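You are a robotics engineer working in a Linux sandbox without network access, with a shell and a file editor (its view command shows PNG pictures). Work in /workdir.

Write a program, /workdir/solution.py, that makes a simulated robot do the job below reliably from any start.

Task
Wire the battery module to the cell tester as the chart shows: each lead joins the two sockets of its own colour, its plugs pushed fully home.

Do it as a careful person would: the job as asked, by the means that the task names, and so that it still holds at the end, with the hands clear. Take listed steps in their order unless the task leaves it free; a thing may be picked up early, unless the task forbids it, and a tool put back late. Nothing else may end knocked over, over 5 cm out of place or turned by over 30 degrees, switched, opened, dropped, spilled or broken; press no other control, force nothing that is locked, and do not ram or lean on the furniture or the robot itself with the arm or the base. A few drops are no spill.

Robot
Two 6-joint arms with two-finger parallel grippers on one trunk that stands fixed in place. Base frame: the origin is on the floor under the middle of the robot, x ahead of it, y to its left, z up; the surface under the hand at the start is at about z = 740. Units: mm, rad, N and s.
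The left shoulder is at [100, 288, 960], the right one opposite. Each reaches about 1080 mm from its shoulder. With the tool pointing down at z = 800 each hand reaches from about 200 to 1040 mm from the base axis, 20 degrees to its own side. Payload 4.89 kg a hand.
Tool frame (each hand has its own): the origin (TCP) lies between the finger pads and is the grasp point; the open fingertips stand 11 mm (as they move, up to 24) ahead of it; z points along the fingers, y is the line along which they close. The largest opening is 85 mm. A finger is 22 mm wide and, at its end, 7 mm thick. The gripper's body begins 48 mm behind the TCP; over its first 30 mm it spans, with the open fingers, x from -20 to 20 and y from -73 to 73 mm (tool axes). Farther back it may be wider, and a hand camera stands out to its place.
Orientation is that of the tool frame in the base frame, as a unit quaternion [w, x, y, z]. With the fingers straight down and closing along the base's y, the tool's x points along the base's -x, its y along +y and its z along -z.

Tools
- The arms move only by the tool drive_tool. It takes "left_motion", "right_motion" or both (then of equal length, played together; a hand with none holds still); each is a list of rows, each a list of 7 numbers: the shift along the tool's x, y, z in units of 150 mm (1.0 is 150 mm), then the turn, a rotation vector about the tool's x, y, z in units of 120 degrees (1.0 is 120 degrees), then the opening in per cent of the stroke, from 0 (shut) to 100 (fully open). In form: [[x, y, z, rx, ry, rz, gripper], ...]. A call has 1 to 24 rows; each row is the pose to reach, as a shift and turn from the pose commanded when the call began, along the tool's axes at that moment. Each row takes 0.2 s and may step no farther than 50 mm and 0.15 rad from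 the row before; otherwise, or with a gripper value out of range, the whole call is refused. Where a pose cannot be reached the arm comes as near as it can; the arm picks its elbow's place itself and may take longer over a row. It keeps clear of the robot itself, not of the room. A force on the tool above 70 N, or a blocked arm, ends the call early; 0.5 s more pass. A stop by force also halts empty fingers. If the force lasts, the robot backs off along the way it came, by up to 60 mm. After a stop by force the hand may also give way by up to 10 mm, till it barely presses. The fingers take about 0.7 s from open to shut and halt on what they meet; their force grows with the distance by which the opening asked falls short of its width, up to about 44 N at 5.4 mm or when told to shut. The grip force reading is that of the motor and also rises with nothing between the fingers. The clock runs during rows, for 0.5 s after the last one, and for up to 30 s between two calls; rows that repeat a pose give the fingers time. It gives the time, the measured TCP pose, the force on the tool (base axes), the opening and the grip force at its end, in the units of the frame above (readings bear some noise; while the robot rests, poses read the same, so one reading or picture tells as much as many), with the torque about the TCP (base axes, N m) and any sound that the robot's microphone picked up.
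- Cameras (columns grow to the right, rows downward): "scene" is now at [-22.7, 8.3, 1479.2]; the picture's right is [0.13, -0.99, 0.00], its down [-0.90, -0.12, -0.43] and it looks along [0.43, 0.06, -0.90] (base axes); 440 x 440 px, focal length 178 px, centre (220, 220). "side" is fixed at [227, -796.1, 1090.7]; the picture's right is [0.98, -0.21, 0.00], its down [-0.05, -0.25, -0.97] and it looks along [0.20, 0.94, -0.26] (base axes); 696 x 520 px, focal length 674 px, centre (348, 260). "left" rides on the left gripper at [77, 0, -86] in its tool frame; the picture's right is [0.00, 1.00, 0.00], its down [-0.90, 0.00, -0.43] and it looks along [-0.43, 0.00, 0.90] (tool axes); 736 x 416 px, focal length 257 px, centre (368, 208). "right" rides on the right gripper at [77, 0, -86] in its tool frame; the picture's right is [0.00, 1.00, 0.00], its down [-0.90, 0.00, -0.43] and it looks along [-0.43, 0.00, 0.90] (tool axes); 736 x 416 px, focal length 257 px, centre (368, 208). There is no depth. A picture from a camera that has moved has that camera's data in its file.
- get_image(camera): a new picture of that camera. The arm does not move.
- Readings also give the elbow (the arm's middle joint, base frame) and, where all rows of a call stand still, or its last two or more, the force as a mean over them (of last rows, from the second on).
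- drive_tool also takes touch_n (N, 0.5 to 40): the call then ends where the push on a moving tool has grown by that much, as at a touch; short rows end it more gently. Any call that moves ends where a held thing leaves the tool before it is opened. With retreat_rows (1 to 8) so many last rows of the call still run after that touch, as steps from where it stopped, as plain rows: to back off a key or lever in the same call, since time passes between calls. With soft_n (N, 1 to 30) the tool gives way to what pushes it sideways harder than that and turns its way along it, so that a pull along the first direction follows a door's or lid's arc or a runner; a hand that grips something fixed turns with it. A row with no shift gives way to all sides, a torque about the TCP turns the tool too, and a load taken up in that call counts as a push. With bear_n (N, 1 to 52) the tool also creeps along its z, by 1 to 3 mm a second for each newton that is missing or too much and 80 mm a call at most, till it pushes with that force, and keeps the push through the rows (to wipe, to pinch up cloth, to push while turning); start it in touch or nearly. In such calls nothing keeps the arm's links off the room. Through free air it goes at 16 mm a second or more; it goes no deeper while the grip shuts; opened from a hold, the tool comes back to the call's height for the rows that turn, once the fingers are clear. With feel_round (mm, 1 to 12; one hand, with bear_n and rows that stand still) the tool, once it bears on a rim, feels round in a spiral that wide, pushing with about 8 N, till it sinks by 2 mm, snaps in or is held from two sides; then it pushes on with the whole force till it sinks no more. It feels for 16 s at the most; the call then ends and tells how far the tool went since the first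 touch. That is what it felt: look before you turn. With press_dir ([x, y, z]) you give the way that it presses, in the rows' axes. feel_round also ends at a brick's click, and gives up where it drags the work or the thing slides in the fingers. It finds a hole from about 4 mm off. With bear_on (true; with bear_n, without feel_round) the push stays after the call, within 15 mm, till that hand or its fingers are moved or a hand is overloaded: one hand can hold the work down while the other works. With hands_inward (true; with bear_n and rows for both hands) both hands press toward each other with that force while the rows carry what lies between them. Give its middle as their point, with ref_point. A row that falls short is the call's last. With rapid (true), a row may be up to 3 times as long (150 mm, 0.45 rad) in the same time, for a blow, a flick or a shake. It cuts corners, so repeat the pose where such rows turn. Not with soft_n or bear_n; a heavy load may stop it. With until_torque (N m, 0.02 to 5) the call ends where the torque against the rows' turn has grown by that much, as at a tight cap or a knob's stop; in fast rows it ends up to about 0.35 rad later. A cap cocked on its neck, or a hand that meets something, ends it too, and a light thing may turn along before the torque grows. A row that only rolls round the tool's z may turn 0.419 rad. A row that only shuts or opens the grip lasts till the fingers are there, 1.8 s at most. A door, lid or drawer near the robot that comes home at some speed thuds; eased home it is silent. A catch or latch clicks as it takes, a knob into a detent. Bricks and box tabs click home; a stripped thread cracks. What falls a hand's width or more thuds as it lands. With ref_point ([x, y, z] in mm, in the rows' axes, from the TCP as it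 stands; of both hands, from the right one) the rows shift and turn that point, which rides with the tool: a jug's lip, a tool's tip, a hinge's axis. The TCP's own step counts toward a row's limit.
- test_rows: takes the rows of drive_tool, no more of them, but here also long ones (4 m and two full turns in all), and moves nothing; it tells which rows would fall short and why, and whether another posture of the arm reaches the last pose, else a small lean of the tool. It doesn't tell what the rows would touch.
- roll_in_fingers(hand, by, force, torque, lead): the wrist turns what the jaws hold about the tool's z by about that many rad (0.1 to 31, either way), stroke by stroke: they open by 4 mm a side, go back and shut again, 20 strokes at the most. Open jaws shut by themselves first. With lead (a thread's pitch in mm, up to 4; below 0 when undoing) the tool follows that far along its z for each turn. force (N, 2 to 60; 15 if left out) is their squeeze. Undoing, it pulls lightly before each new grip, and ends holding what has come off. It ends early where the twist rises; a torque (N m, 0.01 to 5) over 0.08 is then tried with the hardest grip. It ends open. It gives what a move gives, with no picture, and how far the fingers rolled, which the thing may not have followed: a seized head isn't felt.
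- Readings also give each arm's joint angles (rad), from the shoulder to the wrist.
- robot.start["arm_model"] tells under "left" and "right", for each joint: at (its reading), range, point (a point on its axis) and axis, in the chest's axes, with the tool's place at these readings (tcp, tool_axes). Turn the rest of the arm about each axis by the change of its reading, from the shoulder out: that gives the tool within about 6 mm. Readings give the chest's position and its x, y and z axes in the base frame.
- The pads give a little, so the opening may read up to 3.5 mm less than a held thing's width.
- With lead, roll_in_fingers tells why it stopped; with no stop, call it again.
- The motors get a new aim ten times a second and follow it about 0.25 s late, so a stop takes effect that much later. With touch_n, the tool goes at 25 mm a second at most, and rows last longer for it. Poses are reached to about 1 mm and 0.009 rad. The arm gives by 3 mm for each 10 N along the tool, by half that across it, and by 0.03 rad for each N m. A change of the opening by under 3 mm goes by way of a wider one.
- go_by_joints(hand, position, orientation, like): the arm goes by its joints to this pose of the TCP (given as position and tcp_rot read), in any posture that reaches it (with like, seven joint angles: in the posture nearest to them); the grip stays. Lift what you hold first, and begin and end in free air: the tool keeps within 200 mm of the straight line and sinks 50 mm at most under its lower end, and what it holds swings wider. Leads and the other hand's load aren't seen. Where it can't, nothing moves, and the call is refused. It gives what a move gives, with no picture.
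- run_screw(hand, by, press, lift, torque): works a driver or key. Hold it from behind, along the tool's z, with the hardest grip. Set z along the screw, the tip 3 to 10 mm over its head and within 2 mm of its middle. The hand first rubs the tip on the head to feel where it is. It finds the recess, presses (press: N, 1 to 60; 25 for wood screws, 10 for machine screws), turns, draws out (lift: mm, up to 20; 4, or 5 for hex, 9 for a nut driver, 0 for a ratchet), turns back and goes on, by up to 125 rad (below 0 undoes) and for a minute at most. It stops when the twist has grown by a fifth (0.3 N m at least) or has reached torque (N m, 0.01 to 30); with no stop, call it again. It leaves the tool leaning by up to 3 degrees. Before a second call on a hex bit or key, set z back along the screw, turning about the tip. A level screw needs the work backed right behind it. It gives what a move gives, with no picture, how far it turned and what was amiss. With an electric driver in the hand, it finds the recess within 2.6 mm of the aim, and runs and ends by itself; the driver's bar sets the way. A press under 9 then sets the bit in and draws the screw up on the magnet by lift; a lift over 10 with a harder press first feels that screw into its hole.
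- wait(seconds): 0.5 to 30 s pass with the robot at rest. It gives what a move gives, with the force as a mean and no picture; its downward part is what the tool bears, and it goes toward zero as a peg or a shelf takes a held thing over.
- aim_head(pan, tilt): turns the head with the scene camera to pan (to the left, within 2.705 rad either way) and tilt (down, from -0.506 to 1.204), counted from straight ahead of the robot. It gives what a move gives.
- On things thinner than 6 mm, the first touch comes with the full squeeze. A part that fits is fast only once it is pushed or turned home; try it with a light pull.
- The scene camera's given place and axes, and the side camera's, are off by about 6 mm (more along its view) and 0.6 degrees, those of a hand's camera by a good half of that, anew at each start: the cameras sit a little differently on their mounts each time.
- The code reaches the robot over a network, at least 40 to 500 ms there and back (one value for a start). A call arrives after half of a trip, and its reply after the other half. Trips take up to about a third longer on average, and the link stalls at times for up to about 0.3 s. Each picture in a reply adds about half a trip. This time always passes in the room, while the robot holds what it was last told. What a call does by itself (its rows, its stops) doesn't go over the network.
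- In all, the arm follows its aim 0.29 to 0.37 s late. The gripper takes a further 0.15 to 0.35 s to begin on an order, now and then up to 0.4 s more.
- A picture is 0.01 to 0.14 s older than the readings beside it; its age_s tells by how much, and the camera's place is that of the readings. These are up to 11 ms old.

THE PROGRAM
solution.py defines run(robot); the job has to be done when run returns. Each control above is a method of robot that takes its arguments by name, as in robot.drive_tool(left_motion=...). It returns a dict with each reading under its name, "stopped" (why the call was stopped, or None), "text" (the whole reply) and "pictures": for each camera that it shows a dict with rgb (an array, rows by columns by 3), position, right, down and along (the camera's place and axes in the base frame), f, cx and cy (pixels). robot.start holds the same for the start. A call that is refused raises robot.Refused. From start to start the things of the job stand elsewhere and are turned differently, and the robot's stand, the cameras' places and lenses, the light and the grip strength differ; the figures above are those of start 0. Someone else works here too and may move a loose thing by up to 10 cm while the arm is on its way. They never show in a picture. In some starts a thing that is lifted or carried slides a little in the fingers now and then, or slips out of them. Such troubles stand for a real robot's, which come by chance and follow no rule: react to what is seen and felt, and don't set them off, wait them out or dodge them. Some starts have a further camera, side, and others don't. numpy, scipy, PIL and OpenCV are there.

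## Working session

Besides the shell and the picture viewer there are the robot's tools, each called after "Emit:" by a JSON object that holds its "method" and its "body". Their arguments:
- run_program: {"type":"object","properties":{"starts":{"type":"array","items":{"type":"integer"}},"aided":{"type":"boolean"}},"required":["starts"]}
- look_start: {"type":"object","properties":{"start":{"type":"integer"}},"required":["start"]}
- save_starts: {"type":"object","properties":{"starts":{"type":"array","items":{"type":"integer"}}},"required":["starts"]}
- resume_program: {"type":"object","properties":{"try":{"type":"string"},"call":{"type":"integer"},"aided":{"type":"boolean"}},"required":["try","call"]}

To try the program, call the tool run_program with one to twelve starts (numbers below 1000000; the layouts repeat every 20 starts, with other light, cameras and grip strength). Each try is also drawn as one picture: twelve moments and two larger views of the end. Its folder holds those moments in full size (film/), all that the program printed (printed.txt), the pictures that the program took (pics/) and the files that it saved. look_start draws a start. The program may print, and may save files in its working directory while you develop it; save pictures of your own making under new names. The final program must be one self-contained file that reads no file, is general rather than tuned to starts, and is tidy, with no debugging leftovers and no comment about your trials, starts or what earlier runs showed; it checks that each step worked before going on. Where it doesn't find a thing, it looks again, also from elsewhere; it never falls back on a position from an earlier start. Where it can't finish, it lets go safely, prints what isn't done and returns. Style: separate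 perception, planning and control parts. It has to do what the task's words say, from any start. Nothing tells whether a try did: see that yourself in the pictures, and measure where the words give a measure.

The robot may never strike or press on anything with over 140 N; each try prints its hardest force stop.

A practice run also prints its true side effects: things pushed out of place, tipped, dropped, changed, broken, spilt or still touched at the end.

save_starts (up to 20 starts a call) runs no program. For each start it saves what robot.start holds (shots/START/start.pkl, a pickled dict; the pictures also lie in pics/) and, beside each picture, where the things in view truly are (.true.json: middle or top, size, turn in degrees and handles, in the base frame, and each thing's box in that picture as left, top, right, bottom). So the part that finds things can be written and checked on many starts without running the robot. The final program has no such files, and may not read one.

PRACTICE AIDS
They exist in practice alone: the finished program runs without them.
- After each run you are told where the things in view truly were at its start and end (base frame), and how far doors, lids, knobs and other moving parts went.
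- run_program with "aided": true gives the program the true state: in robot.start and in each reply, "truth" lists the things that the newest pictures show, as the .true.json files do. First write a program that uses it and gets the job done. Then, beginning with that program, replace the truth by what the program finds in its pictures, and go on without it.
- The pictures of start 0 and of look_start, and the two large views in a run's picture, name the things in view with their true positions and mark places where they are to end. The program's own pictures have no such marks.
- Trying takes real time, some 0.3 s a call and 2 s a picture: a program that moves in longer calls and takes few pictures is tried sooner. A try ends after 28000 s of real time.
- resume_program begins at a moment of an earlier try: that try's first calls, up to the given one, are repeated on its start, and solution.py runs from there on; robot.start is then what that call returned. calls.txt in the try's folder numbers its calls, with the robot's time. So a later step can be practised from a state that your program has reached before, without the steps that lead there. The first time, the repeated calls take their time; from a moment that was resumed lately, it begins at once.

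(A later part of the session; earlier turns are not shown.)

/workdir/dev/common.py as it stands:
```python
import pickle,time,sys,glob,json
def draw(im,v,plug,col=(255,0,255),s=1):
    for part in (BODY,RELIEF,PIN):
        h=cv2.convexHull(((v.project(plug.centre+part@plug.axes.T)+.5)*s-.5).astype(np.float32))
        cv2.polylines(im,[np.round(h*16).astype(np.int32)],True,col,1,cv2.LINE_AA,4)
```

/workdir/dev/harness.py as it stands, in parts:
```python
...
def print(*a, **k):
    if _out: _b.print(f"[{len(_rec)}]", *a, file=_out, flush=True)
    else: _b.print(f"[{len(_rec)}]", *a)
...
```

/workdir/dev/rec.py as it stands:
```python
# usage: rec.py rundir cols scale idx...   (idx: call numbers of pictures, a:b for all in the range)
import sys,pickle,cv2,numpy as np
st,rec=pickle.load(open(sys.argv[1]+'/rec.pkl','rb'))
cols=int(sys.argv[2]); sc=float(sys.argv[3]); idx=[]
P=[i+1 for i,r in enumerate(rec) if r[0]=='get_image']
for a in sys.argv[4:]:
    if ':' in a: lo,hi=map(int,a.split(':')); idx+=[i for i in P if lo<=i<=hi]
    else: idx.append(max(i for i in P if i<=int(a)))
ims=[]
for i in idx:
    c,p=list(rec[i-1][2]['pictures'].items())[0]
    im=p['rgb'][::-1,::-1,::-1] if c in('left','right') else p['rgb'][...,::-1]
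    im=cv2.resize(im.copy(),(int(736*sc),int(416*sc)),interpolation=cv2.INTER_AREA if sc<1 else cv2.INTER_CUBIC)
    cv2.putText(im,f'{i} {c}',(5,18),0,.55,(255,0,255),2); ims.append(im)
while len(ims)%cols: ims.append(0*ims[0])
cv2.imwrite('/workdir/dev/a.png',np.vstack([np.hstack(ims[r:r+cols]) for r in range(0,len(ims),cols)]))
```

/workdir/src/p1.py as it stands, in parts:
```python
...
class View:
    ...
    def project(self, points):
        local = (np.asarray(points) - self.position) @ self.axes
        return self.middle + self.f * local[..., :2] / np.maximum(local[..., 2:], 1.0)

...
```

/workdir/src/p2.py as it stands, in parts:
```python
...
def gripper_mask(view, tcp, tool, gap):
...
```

```bash
cd /workdir && cat runs/005_start0/out.txt; python3 dev/rec.py runs/005_start0 2 1 0:70; cat shots/0/pics/000_scene.true.json | head -c 3000
```

```text
[7] [Panel(centre=array([551.5, -69.2, 785. ]), yaw=0.0, order=('black', 'red', 'blue', 'green', 'yellow')), Panel(centre=array([533.5, 174.8, 785. ]), yaw=0.10471975511965978, order=('black', 'blue', 'green', 'yellow', 'red'))]
[28] calibration 31 [538.6882 176.7338 784.4276   0.1074   1.9219   3.9877   1.3443   0.0004  -0.0001  -0.0102] 0.112
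[33] [Panel(centre=array([557.6, -70.9, 785. ]), yaw=0.0, order=('black', 'red', 'blue', 'green', 'yellow')), Panel(centre=array([537.6, 183.1, 785. ]), yaw=0.13962634015954636, order=('black', 'blue', 'green', 'yellow', 'red'))]
[54] calibration 31 [557.5884 -68.9065 784.7463   0.0051   2.4298   0.3272  11.7782   0.0036   0.      -0.    ] 0.154
[58] red [0, 1] [(array([471., 112., 746.]), 0.01, 0.05), (array([472.,  -0., 746.]), -0.0, 0.05)]
[67] pick red [471.8  -0.1 745.6] 0.003 0.043 [471.4  -0.2 746.7] [ 0.001 -0.014  0.004] 0.046
[74]   grip None 12.0 [-0.3 -0.4  1.7]
[78]   carry None [-0.7  0.3 -1. ] 12.0
[81]   panel None
[86]   push 7 [ 6.3  0.9 -0.2] [-2.5  1.7 -1. ]
[87]   push 20 [18.   0.9  0. ] [-8.1  0.3 -0.7]
[88]   push 26 [19.   0.9  0.2] [-19.3   1.9   1.8]
[99] red [0] [(array([471., 112., 746.]), 0.01, 0.04)]
[110] pick red [471.9 113.4 745.6] 0.004 0.037 [472.1 113.3 745.3] [ 0.006 -0.04   0.045] 0.044
[117]   grip stopped in row 5 (left hand): the force on the tool changed by as much as was asked; the commanded pose now lies on the row's line, as far along as the tool got 11.7 [2.  0.1 4.5]
[121]   carry None [-0.9 -0.6  0.6] 11.7
[124]   panel (array([-0.66, -0.58,  0.  ]), -0.0011)
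[128]   push 7 [6.7 0.4 0.5] [-2.7 -1.9  2.3]
[129]   push 20 [17.   0.4  0.6] [-7.9 -0.4  4.6]
[130]   push 26 [19.2  0.   0.8] [-18.5   1.8   5.6]
[141] black [0, 1] [(array([446., 311., 746.]), 0.02, 0.04), (array([448., 200., 746.]), -0.03, 0.04)]
[149] pick black [448.  199.9 745.6] -0.033 0.017 [448.8 199.9 744.4] [-0.034 -0.018  0.   ] 0.026
[156]   grip None 12.0 [-0.9 -0.1 -0.3]
[160]   carry None [ 0.3  0.3 -0.3] 12.0
[163]   panel (array([0.42, 1.68, 0.  ]), 0.0004)
[170]   push 7 [ 5.5 -0.3  0. ] [-1.8 -3.8  0. ]
[171]   push 20 [17.2 -0.2  0. ] [-8.7 -4.   2.3]
[172]   push 26 [19.5 -0.7  0.2] [-19.2  -0.9   4.2]
[183] black [0] [(array([449., 303., 746.]), 0.9, 0.05)]
[192] pick black [449.  303.6 745.6] 0.886 0.045 [449.4 303.9 744.7] [ 0.886 -0.011  0.015] 0.044
[199]   grip None 11.9 [-0.9 -0.7 -0.5]
[203]   carry None [-0.4  0.4 -1.2] 11.9
[206]   panel None
[210]   push 7 [ 7.2 -0.2  0.7] [-3.1  0.1  0.4]
[211]   push 20 [17.8  0.   0.9] [-9.7 -0.9  1.8]
[212]   push 26 [21.1  0.5  0.9] [-18.7   2.6   4. ]
[223] blue [0, 1] [(array([459., 252., 746.]), 0.0, 0.08), (array([459., 139., 746.]), -0.0, 0.07)]
[231] pick blue [459.2 139.5 745.6] 0.0 0.061 [459.3 139.4 746. ] [ 0.001 -0.045  0.163] 0.069
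[238]   grip None 12.0 [-0.1 -1.4  0.3]
[242]   carry None [-0.5 -0.4 -0.7] 12.0
[245]   panel None
[249]   push 7 [ 5.9 -0.6 -0.6] [-2.8 -2.1  1.5]
[250]   push 20 [17.2 -0.9 -0.4] [-7.7  0.8  1.4]
[251]   push 26 [18.9 -0.8  0. ] [-22.6   1.1   4.1]
[262] blue [0] [(array([463., 254., 746.]), 0.85, 0.07)]
[270] pick blue [463.3 253.8 745.6] 0.844 0.072 [463.2 253.6 746.5] [ 0.853 -0.034  0.149] 0.079
[277]   grip None 12.0 [-0.4 -0.4 -0.5]
[281]   carry None [-0.6  1.7 -0.4] 12.0
[284]   panel None
[288]   push 7 [7.3 0.7 0.5] [-3.7  0.6  0.4]
[289]   push 20 [14.5  1.   0.7] [-18.6  -1.6   5. ]
[290]   push 26 [19.3  2.3 -0.1] [-22.1   1.6   4.8]
[301] green [0, 1] [(array([432.,  46., 746.]), -0.15, 0.09), (array([413., -64., 746.]), -0.15, 0.05)]
[309] pick green [431.4  46.1 745.6] -0.15 0.084 [431.9  45.9 745. ] [-0.154 -0.044 -0.028] 0.083
[316]   grip stopped in row 5 (left hand): the force on the tool changed by as much as was asked; the commanded pose now lies on the row's line, as far along as the tool got 12.2 [ 1.2 -0.7  2.4]
[320]   carry None [-0.1 -0.2 -0.2] 12.2
[323]   panel None
[327]   push 7 [ 5.4 -1.   0.1] [-3.9  0.2 -0.5]
[328]   push 20 [20.6  2.2 -0.3] [-3.8  6.3  1.4]
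[329]   push 26 [23.   2.4 -0.1] [-9.   4.7  2.3]
[340] green [1] [(array([415., -63., 746.]), -0.77, 0.05)]
[350] pick green [413.4 -64.4 745.6] -0.767 0.043 [413.3 -64.3 746.5] [-0.766 -0.015 -0.008] 0.065
[357]   grip None 11.7 [ 0.6  0.  -0.2]
[361]   carry None [-0.6  0.8 -0.2] 11.7
[364]   panel None
[368]   push 7 [ 6.5 -0.7 -0.1] [-1.9 -0.7  1.2]
[369]   push 20 [18.1 -0.7  0.1] [-7.9 -2.7  0.3]
[370]   push 26 [19.2 -0.8  0.3] [-25.3  -0.9   6.6]
[381] yellow [0, 1] [(array([ 501., -190.,  746.]), 0.25, 0.06)]
[386] 8
[386] real 416 cpu 18
{"time_s": 0.0, "things": [{"name": "black test lead", "centre": [333.0, 257.0, 743.0], "corners": [[281.0, 301.0, 742.0], [285.0, 216.0, 745.0], [424.0, 201.0, 746.0], [422.0, 311.0, 746.0]], "top_z": 746.0, "box": [166, 197, 196, 226]}, {"name": "black plug", "centre": [449.0, 312.0, 746.0], "size": [12.0, 12.0, 59.0], "yaw": -89.0, "tilt": 90, "foot_top_z": [740.0, 752.0]}, {"name": "black plug", "centre": [451.0, 200.0, 746.0], "size": [12.0, 12.0, 59.0], "yaw": -92.0, "tilt": 90, "foot_top_z": [740.0, 752.0]}, {"name": "blue test lead", "centre": [344.0, 196.0, 742.0], "corners": [[292.0, 235.0, 742.0], [298.0, 150.0, 742.0], [435.0, 141.0, 746.0], [434.0, 253.0, 746.0]], "top_z": 746.0, "box": [181, 195, 208, 226]}, {"name": "blue plug", "centre": [462.0, 253.0, 746.0], "size": [12.0, 12.0, 59.0], "yaw": -90.0, "tilt": 90, "foot_top_z": [740.0, 752.0]}, {"name": "blue plug", "centre": [462.0, 141.0, 746.0], "size": [12.0, 12.0, 59.0], "yaw": -90.0, "tilt": 90, "foot_top_z": [740.0, 752.0]}, {"name": "red test lead", "centre": [358.0, 57.0, 742.0], "corners": [[301.0, 89.0, 742.0], [305.0, 17.0, 742.0], [448.0, 1.0, 746.0], [448.0, 113.0, 746.0]], "top_z": 746.0, "box": [211, 197, 237, 227]}, {"name": "red plug", "centre":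 [475.0, 113.0, 746.0], "size": [12.0, 12.0, 59.0], "yaw": -90.0, "tilt": 90, "foot_top_z": [740.0, 752.0]}, {"name": "red plug", "centre": [475.0, 1.0, 746.0], "size": [12.0, 12.0, 59.0], "yaw": -90.0, "tilt": 90, "foot_top_z": [740.0, 752.0]}, {"name": "green test lead", "centre": [308.0, 9.0, 743.0], "corners": [[253.0, -25.0, 742.0], [388.0, -61.0, 746.0], [406.0, 50.0, 746.0], [266.0, 60.0, 745.0]], "top_z": 746.0, "box": [218, 204, 249, 238]}, {"name": "green plug", "centre": [433.0, 46.0, 746.0], "size": [12.0, 12.0, 59.0], "yaw": -99.0, "tilt": 90, "foot_top_z": [740.0, 752.0]}, {"name": "green plug", "centre": [415.0, -65.0, 746.0], "size": [12.0, 12.0, 59.0], "yaw": -99.0, "tilt": 90, "foot_top_z": [740.0, 752.0]}, {"name": "yellow test lead", "centre": [403.0, -271.0, 742.0], "corners": [[339.0, -253.0, 742.0], [370.0, -325.0, 742.0], [504.0, -303.0, 746.0], [477.0, -195.0, 746.0]], "top_z": 746.0, "box": [278, 195, 308, 227]}, {"name": "yellow plug", "centre": [504.0, -188.0, 746.0], "size": [12.0, 12.0, 59.0], "yaw": -76.0, "tilt": 90, "foot_top_z": [740.0, 752.0]}, {"name": "yellow plug", "centre": [531.0, -297.0, 746.0], "size": [12.0, 12.0, 59.0], "yaw": -76.0, "tilt": 90, "foot_top_z": [740.0, 752.0]}, {"name": "cell tester", "centre": [618.0, -68.0, 797.0], "size": [230.0, 120.0, 115.0], "yaw": -90.0, "tilt": 0, "foot_top_z": [740.0, 855.0], "box": [230, 145, 282, 184]}]}
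```

View /workdir/runs/005_start0/film.png

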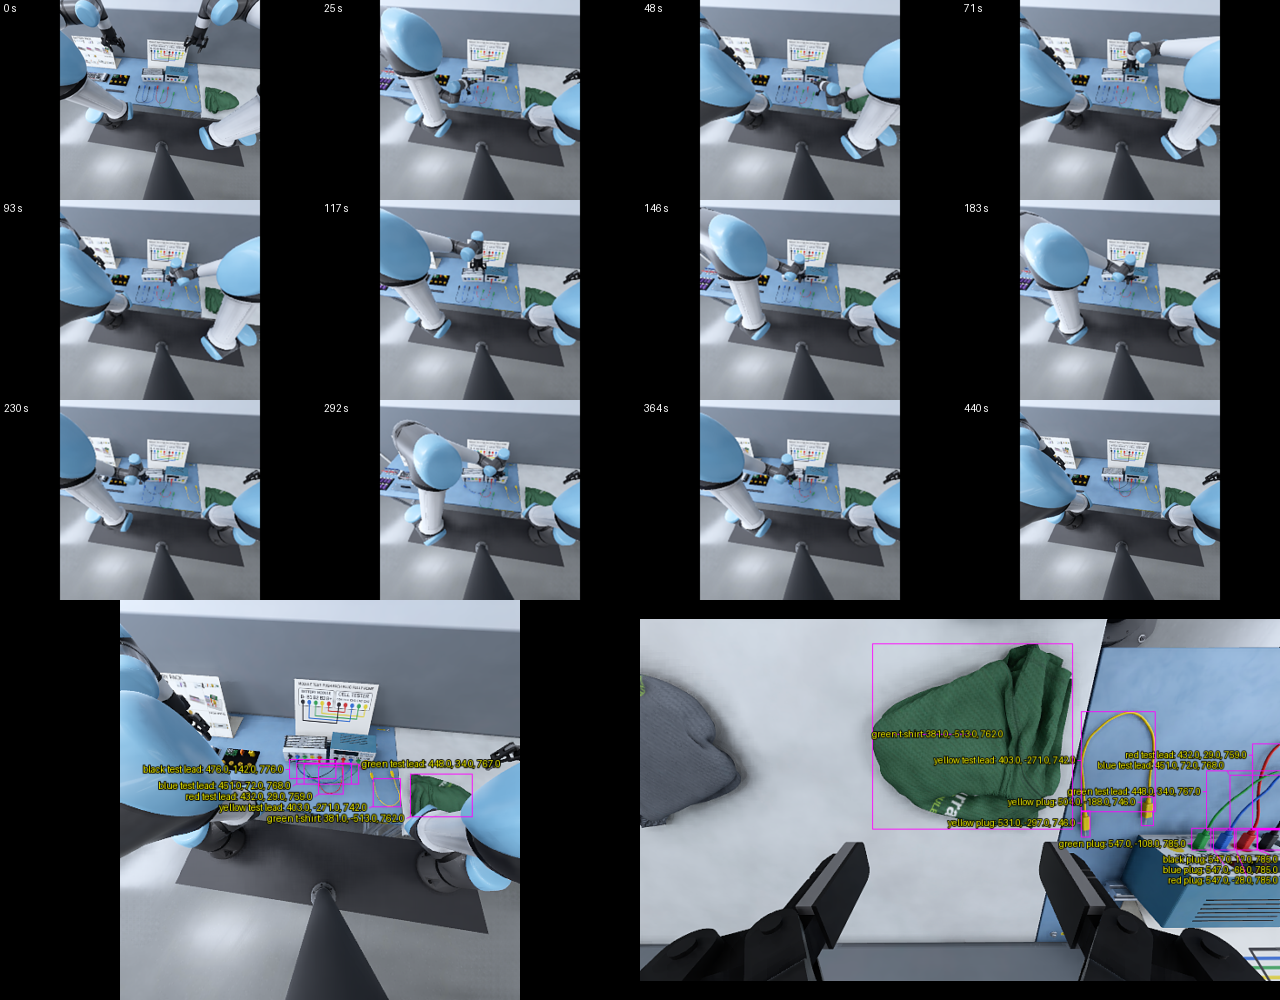

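```bash
cd /workdir && python3 dev/rec.py runs/005_start0 2 1 58 99 141 183 223 301 381 67 && cp dev/a.png dev/b.png && python3 dev/rec.py runs/005_start0 2 1 63 67 72 74 77 81 85 90 94
```

```text
(no output)
```

View /workdir/dev/b.png

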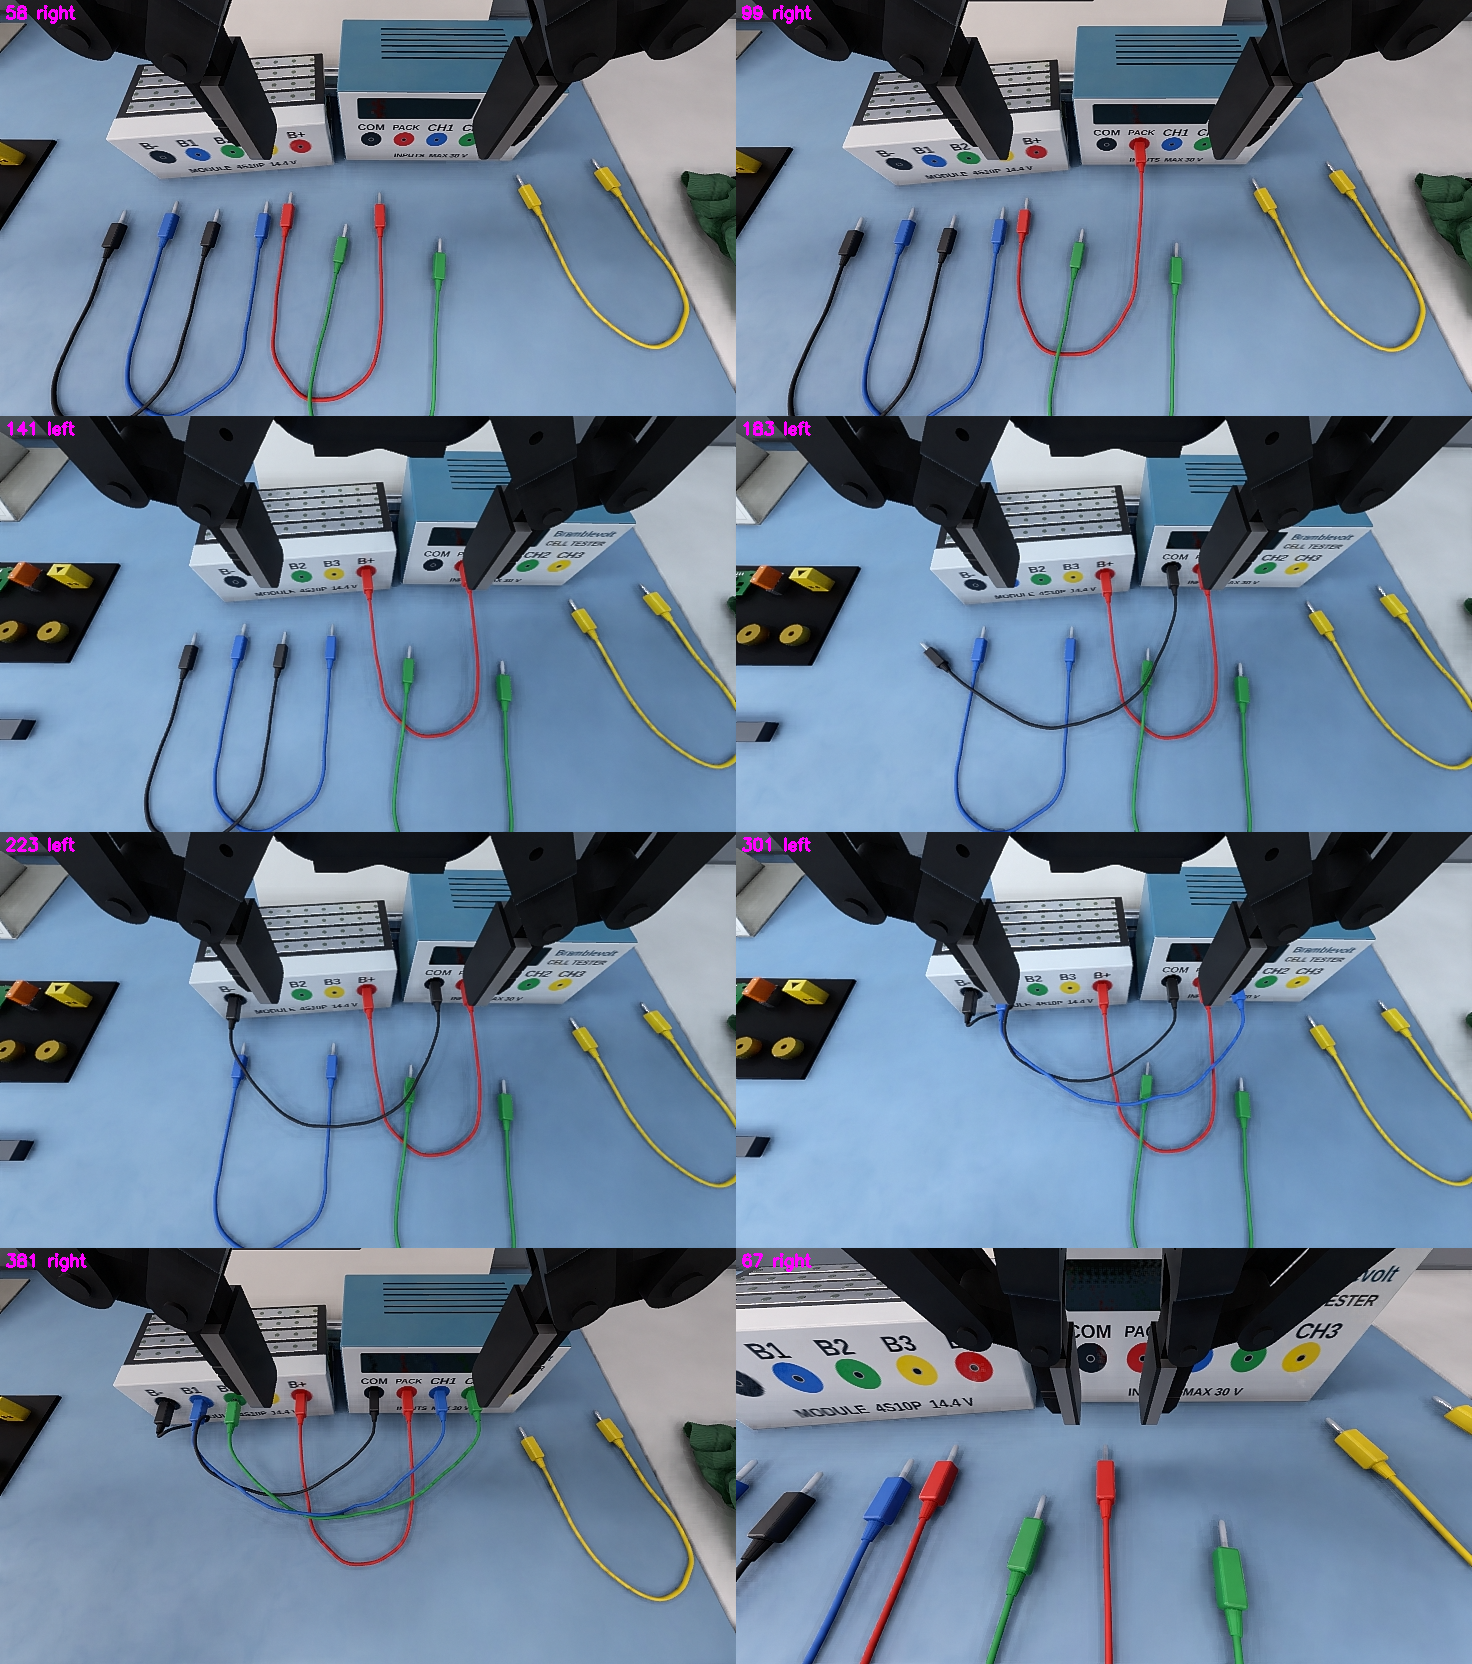

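View /workdir/dev/a.png

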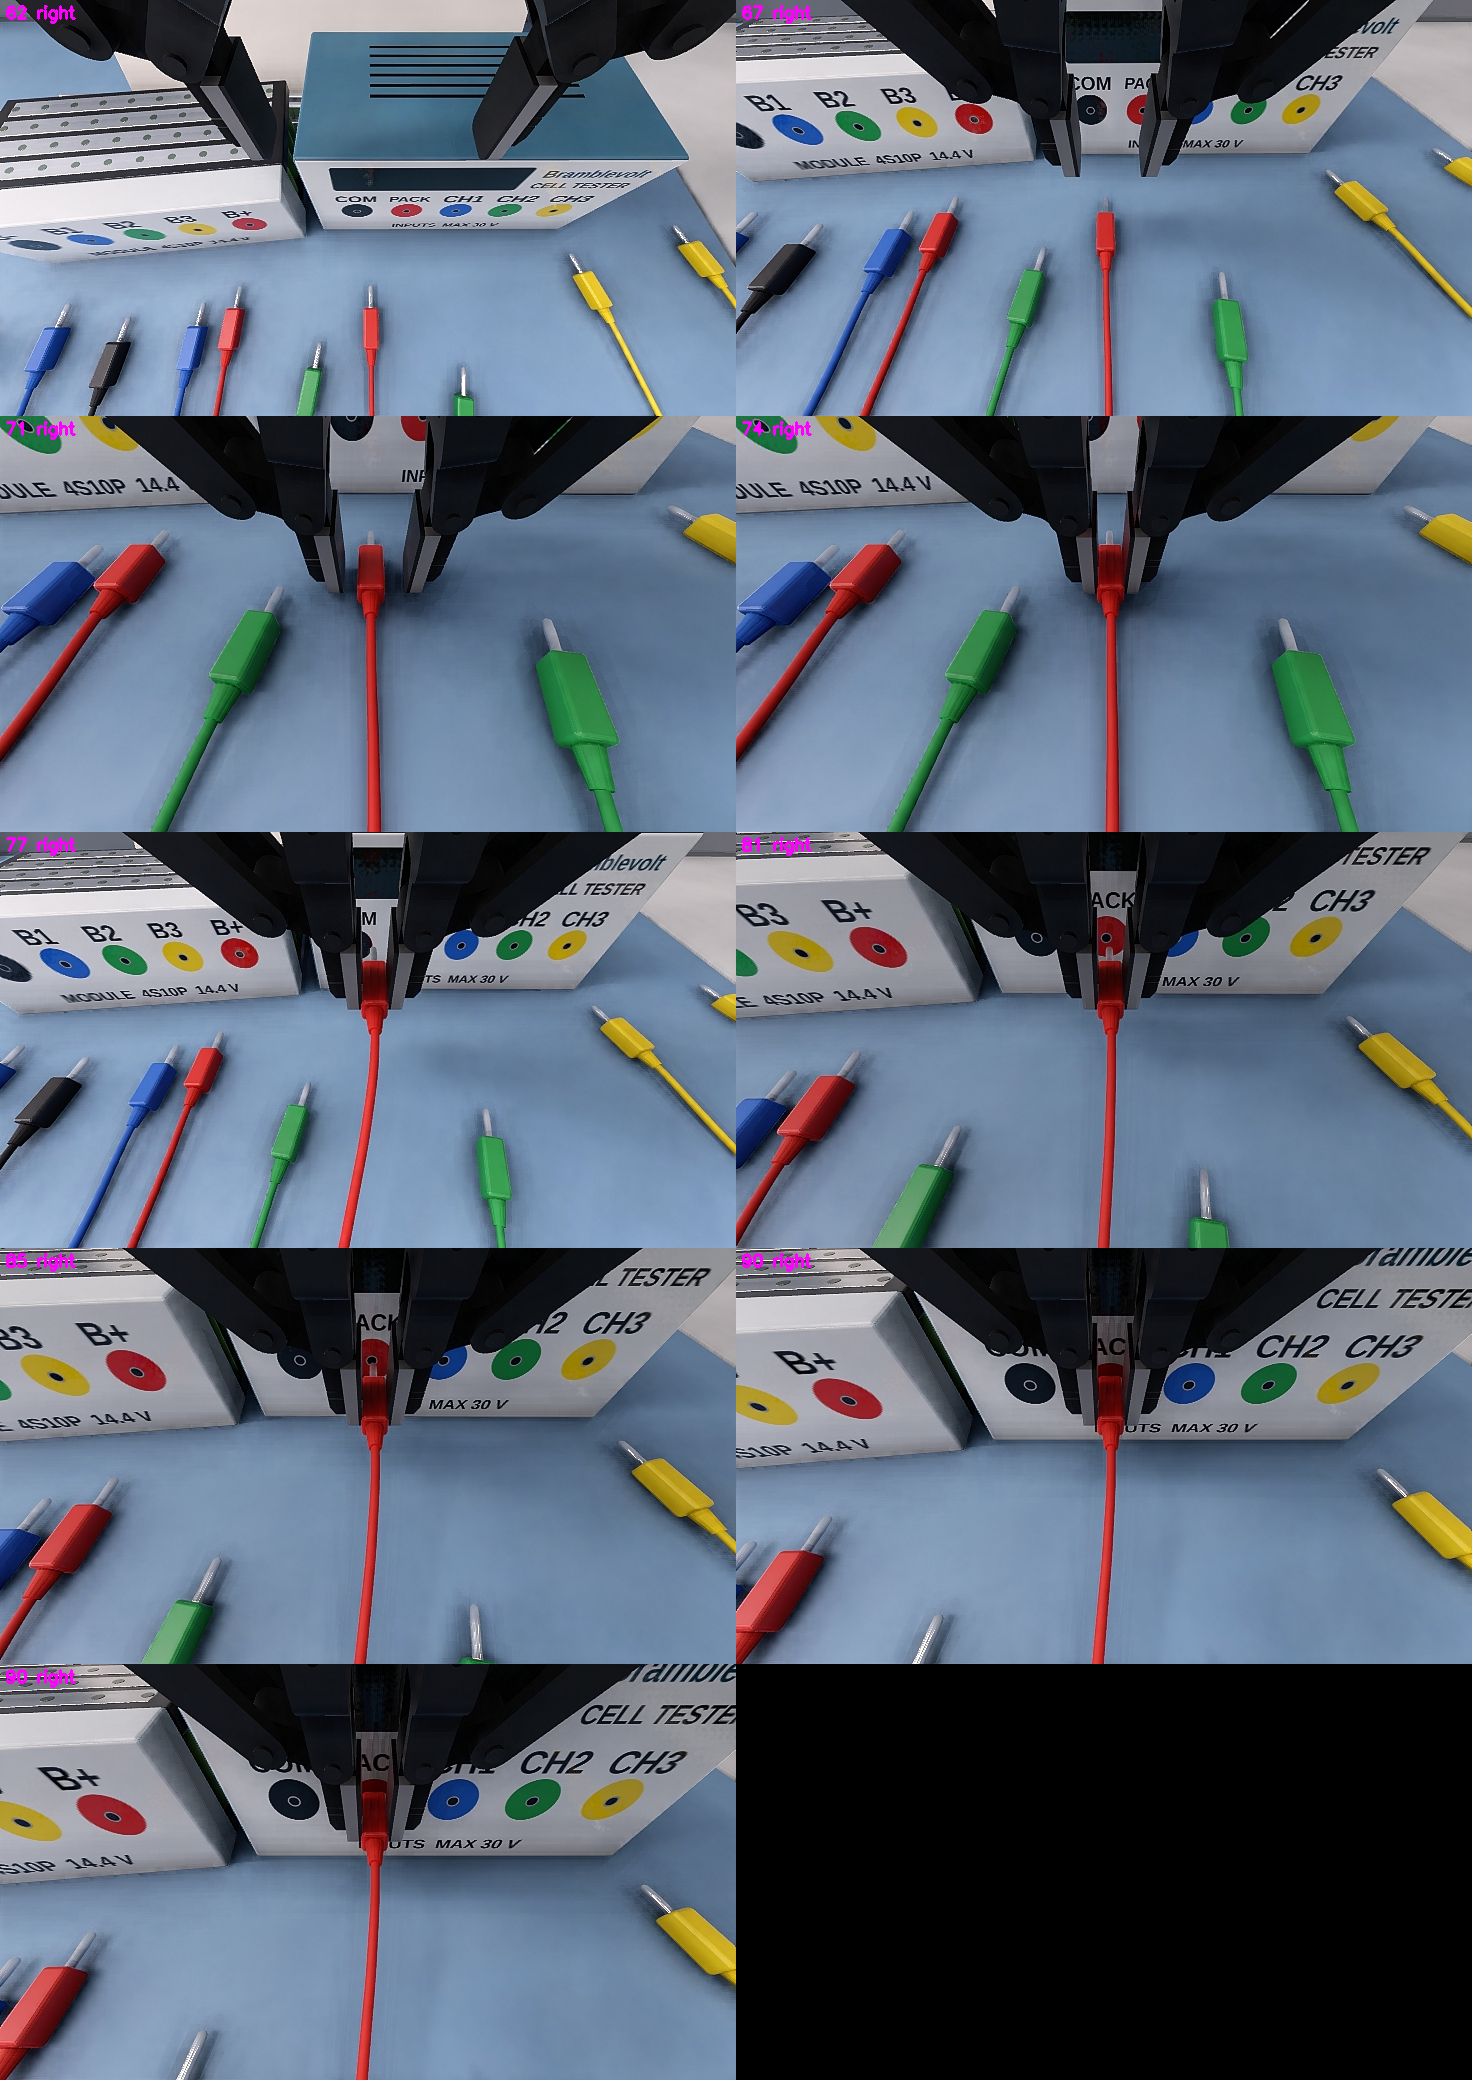

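```bash
cd /workdir && python3 - <<'E'
import pickle,json,numpy as np
s=pickle.load(open('shots/0/start.pkl','rb'))
print(s.keys())
am=s['arm_model']['left']; print({k:(v if k!='joints' else [(j['at'],j['range']) for j in v]) for k,v in am.items()} if isinstance(am,dict) else am)
for st in range(20):
    T={}
    for c in('scene','side','left','right'):
        try:
            for t in json.load(open(f'shots/{st}/pics/000_{c}.true.json'))['things']: T[(t['name'],tuple(t['centre']))]=t
        except Exception: pass
    T=list(T.values()); te=[t for t in T if 'tester' in t['name']][0]; fx=te['centre'][0]-60; my=te['centre'][1]+125
    print(st,int(fx),int(my),' '.join(f"{t['name'][:3]}({fx-t['centre'][0]+4.5:.0f},{t['centre'][1]-my:.0f})" for t in T if 'plug' in t['name']), {t['name'] for t in T if 'plug' not in t['name'] and 'lead' not in t['name'] and 'tester' not in t['name']} if st<2 else '')
E
```

```text
dict_keys(['stopped', 'text', 'time_s', 'left_position', 'left_tcp_rot', 'left_force', 'left_ft_torque', 'left_finger_gap', 'left_finger_force', 'left_joint angles', 'left_elbow', 'right_position', 'right_tcp_rot', 'right_force', 'right_ft_torque', 'right_finger_gap', 'right_finger_force', 'right_joint angles', 'right_elbow', 'chest position', 'chest axes', 'head pan, tilt', 'pictures', 'arm_model'])
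{'at': [-0.29566, -0.07453, 0.0, 1.80676, 1.73241, 1.5708, -0.29566], 'range': [[-2.96706, 2.96706], [-1.65806, 1.95477], [0.0, 0.0], [0.03491, 2.86234], [-1.15192, 4.76475], [-2.96706, 2.96706], [-3.05433, 3.05433]], 'point': [[60.0, 420.0, 0.0], [100.2, 288.0, 0.0], [100.2, 288.0, 0.0], [31.8, 404.1, 423.8], [401.9, 516.8, 360.7], [438.9, 395.3, 360.7], [534.6, 424.4, 260.7]], 'axis': [[0.0, 0.0, -1.0], [-0.2913, 0.9566, 0.0], [0.0, 0.0, 0.0], [-0.2913, 0.9566, 0.0], [0.2913, -0.9566, 0.0], [0.9566, 0.2913, 0.0], [0.0, 0.0001, 1.0]], 'slides': [False, False, False, False, False, False, False], 'tcp': [534.6, 424.4, 118.7], 'tool_axes': [[-1.0, 0.0, 0.0], [0.0, 1.0, -0.0001], [0.0, -0.0001, -1.0]]}
0 558 57 bla(114,255) bla(112,143) blu(100,196) blu(100,84) red(88,56) red(88,-56) gre(130,-11) gre(148,-122) yel(58,-245) yel(32,-354) set()Traceback (most recent call last):
  File "<stdin>", line 11, in <module>
IndexError: list index out of range
```

```bash
cd /workdir && cat > dev/t2.py <<'E'
exec(open('src/p1.py').read()+open('src/p2.py').read()+open('dev/common.py').read())
st,rec=pickle.load(open('runs/005_start0/rec.pkl','rb'))
M={'left':[1.9219,3.9877,1.3443,0.0004,-0.0001,-0.0102],'right':[2.4298,0.3272,11.7782,0.0036,0,0]}
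def view(i):
    side,p=list(rec[i-1][2]['pictures'].items())[0]; rd=rec[i-2][2]; q=list(rd[side+'_tcp_rot'])
    v=View(p,np.array(M[side])); v.hidden=gripper_mask(v,np.array(rd[side+'_position']),Rotation.from_quat(q[1:]+q[:1]).as_matrix(),rd[side+'_finger_gap']); return v
out=[]
for i in (81,206,284,323,155,158):
    while rec[i-1][0]!='get_image': i+=1
    v=view(i); im=v.rgb.copy(); im[v.hidden]=im[v.hidden]//2+[60,0,0]
    out.append(cv2.resize(im[::-1,::-1][20:260,188:548],None,fx=2,fy=2,interpolation=cv2.INTER_CUBIC))
cv2.imwrite('dev/a.png',np.vstack([np.hstack(out[i:i+2]) for i in range(0,6,2)])[...,::-1])
E
python3 dev/t2.py
```

```text
(no output)
```

View /workdir/dev/a.png

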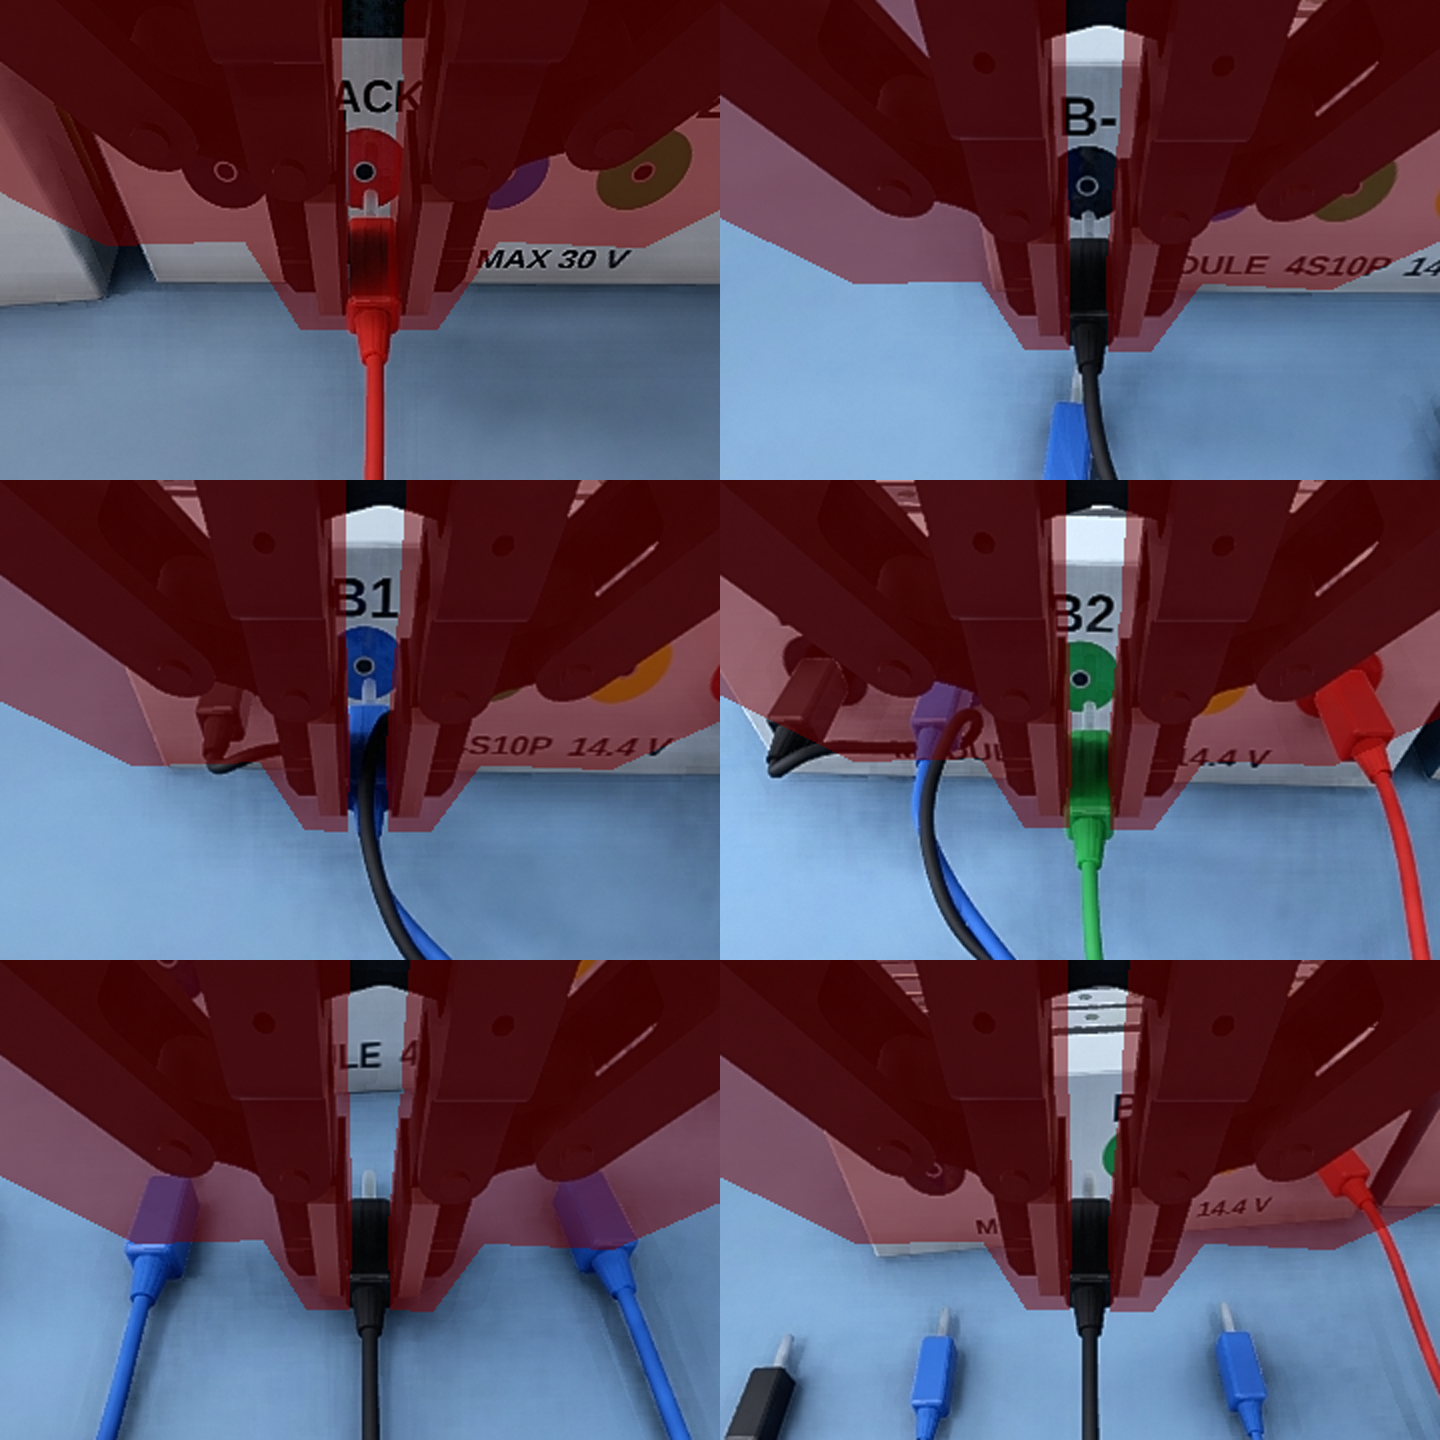

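```bash
cd /workdir && cat > dev/t2.py <<'E'
exec(open('src/p1.py').read()+open('src/p2.py').read()+open('dev/common.py').read())
def gripper_mask(view, tcp, tool, gap):
    mask = np.zeros(view.rgb.shape[:2], np.uint8)
    pad, tip = gap / 2, 24.0 - 13.0 * (gap / 85.0) ** 2
    parts = ((11.5, (pad, tip), (pad + 7.5, tip), (pad, tip - 45), (pad + 15, tip - 32), (pad + 26, tip - 46)),
             (19.5, (pad + 3, tip - 40), (pad + 13, tip - 40), (8, -66), (22, -66)),
             (14.0, (pad + 22, tip - 45), (pad + 31, tip - 47), (66, -64), (20, -64)),
             (24.0, (0, -49), (24, -49), (0, -70), (40, -70)))
    for (half, *side), sign in itertools.product(parts, (-1, 1)):
        corners = np.array([[x, sign * y, z] for x in (-half, half) for y, z in side])
        outline = cv2.convexHull(view.project(tcp + corners @ tool.T).astype(np.float32))
        cv2.fillConvexPoly(mask, np.round(outline).astype(np.int32), 1)
    return cv2.dilate(mask, np.ones((3, 3), np.uint8)) > 0
st,rec=pickle.load(open('runs/005_start0/rec.pkl','rb'))
M={'left':[1.9219,3.9877,1.3443,0.0004,-0.0001,-0.0102],'right':[2.4298,0.3272,11.7782,0.0036,0,0]}
def view(i):
    side,p=list(rec[i-1][2]['pictures'].items())[0]; rd=rec[i-2][2]; q=list(rd[side+'_tcp_rot'])
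    v=View(p,np.array(M[side])); v.hidden=gripper_mask(v,np.array(rd[side+'_position']),Rotation.from_quat(q[1:]+q[:1]).as_matrix(),rd[side+'_finger_gap']); return v
out=[]
for i in (81,206,67,149,58,141):
    while rec[i-1][0]!='get_image': i+=1
    v=view(i); im=(255*(v.rgb/255)**.6).astype(np.uint8); e=cv2.morphologyEx(v.hidden.astype(np.uint8),cv2.MORPH_GRADIENT,np.ones((2,2)))>0; im[e]=[255,0,0]
    out.append(im[::-1,::-1][:240])
cv2.imwrite('dev/a.png',np.vstack([np.hstack(out[i:i+2]) for i in range(0,6,2)])[...,::-1])
E
python3 dev/t2.py
```

```text
(no output)
```

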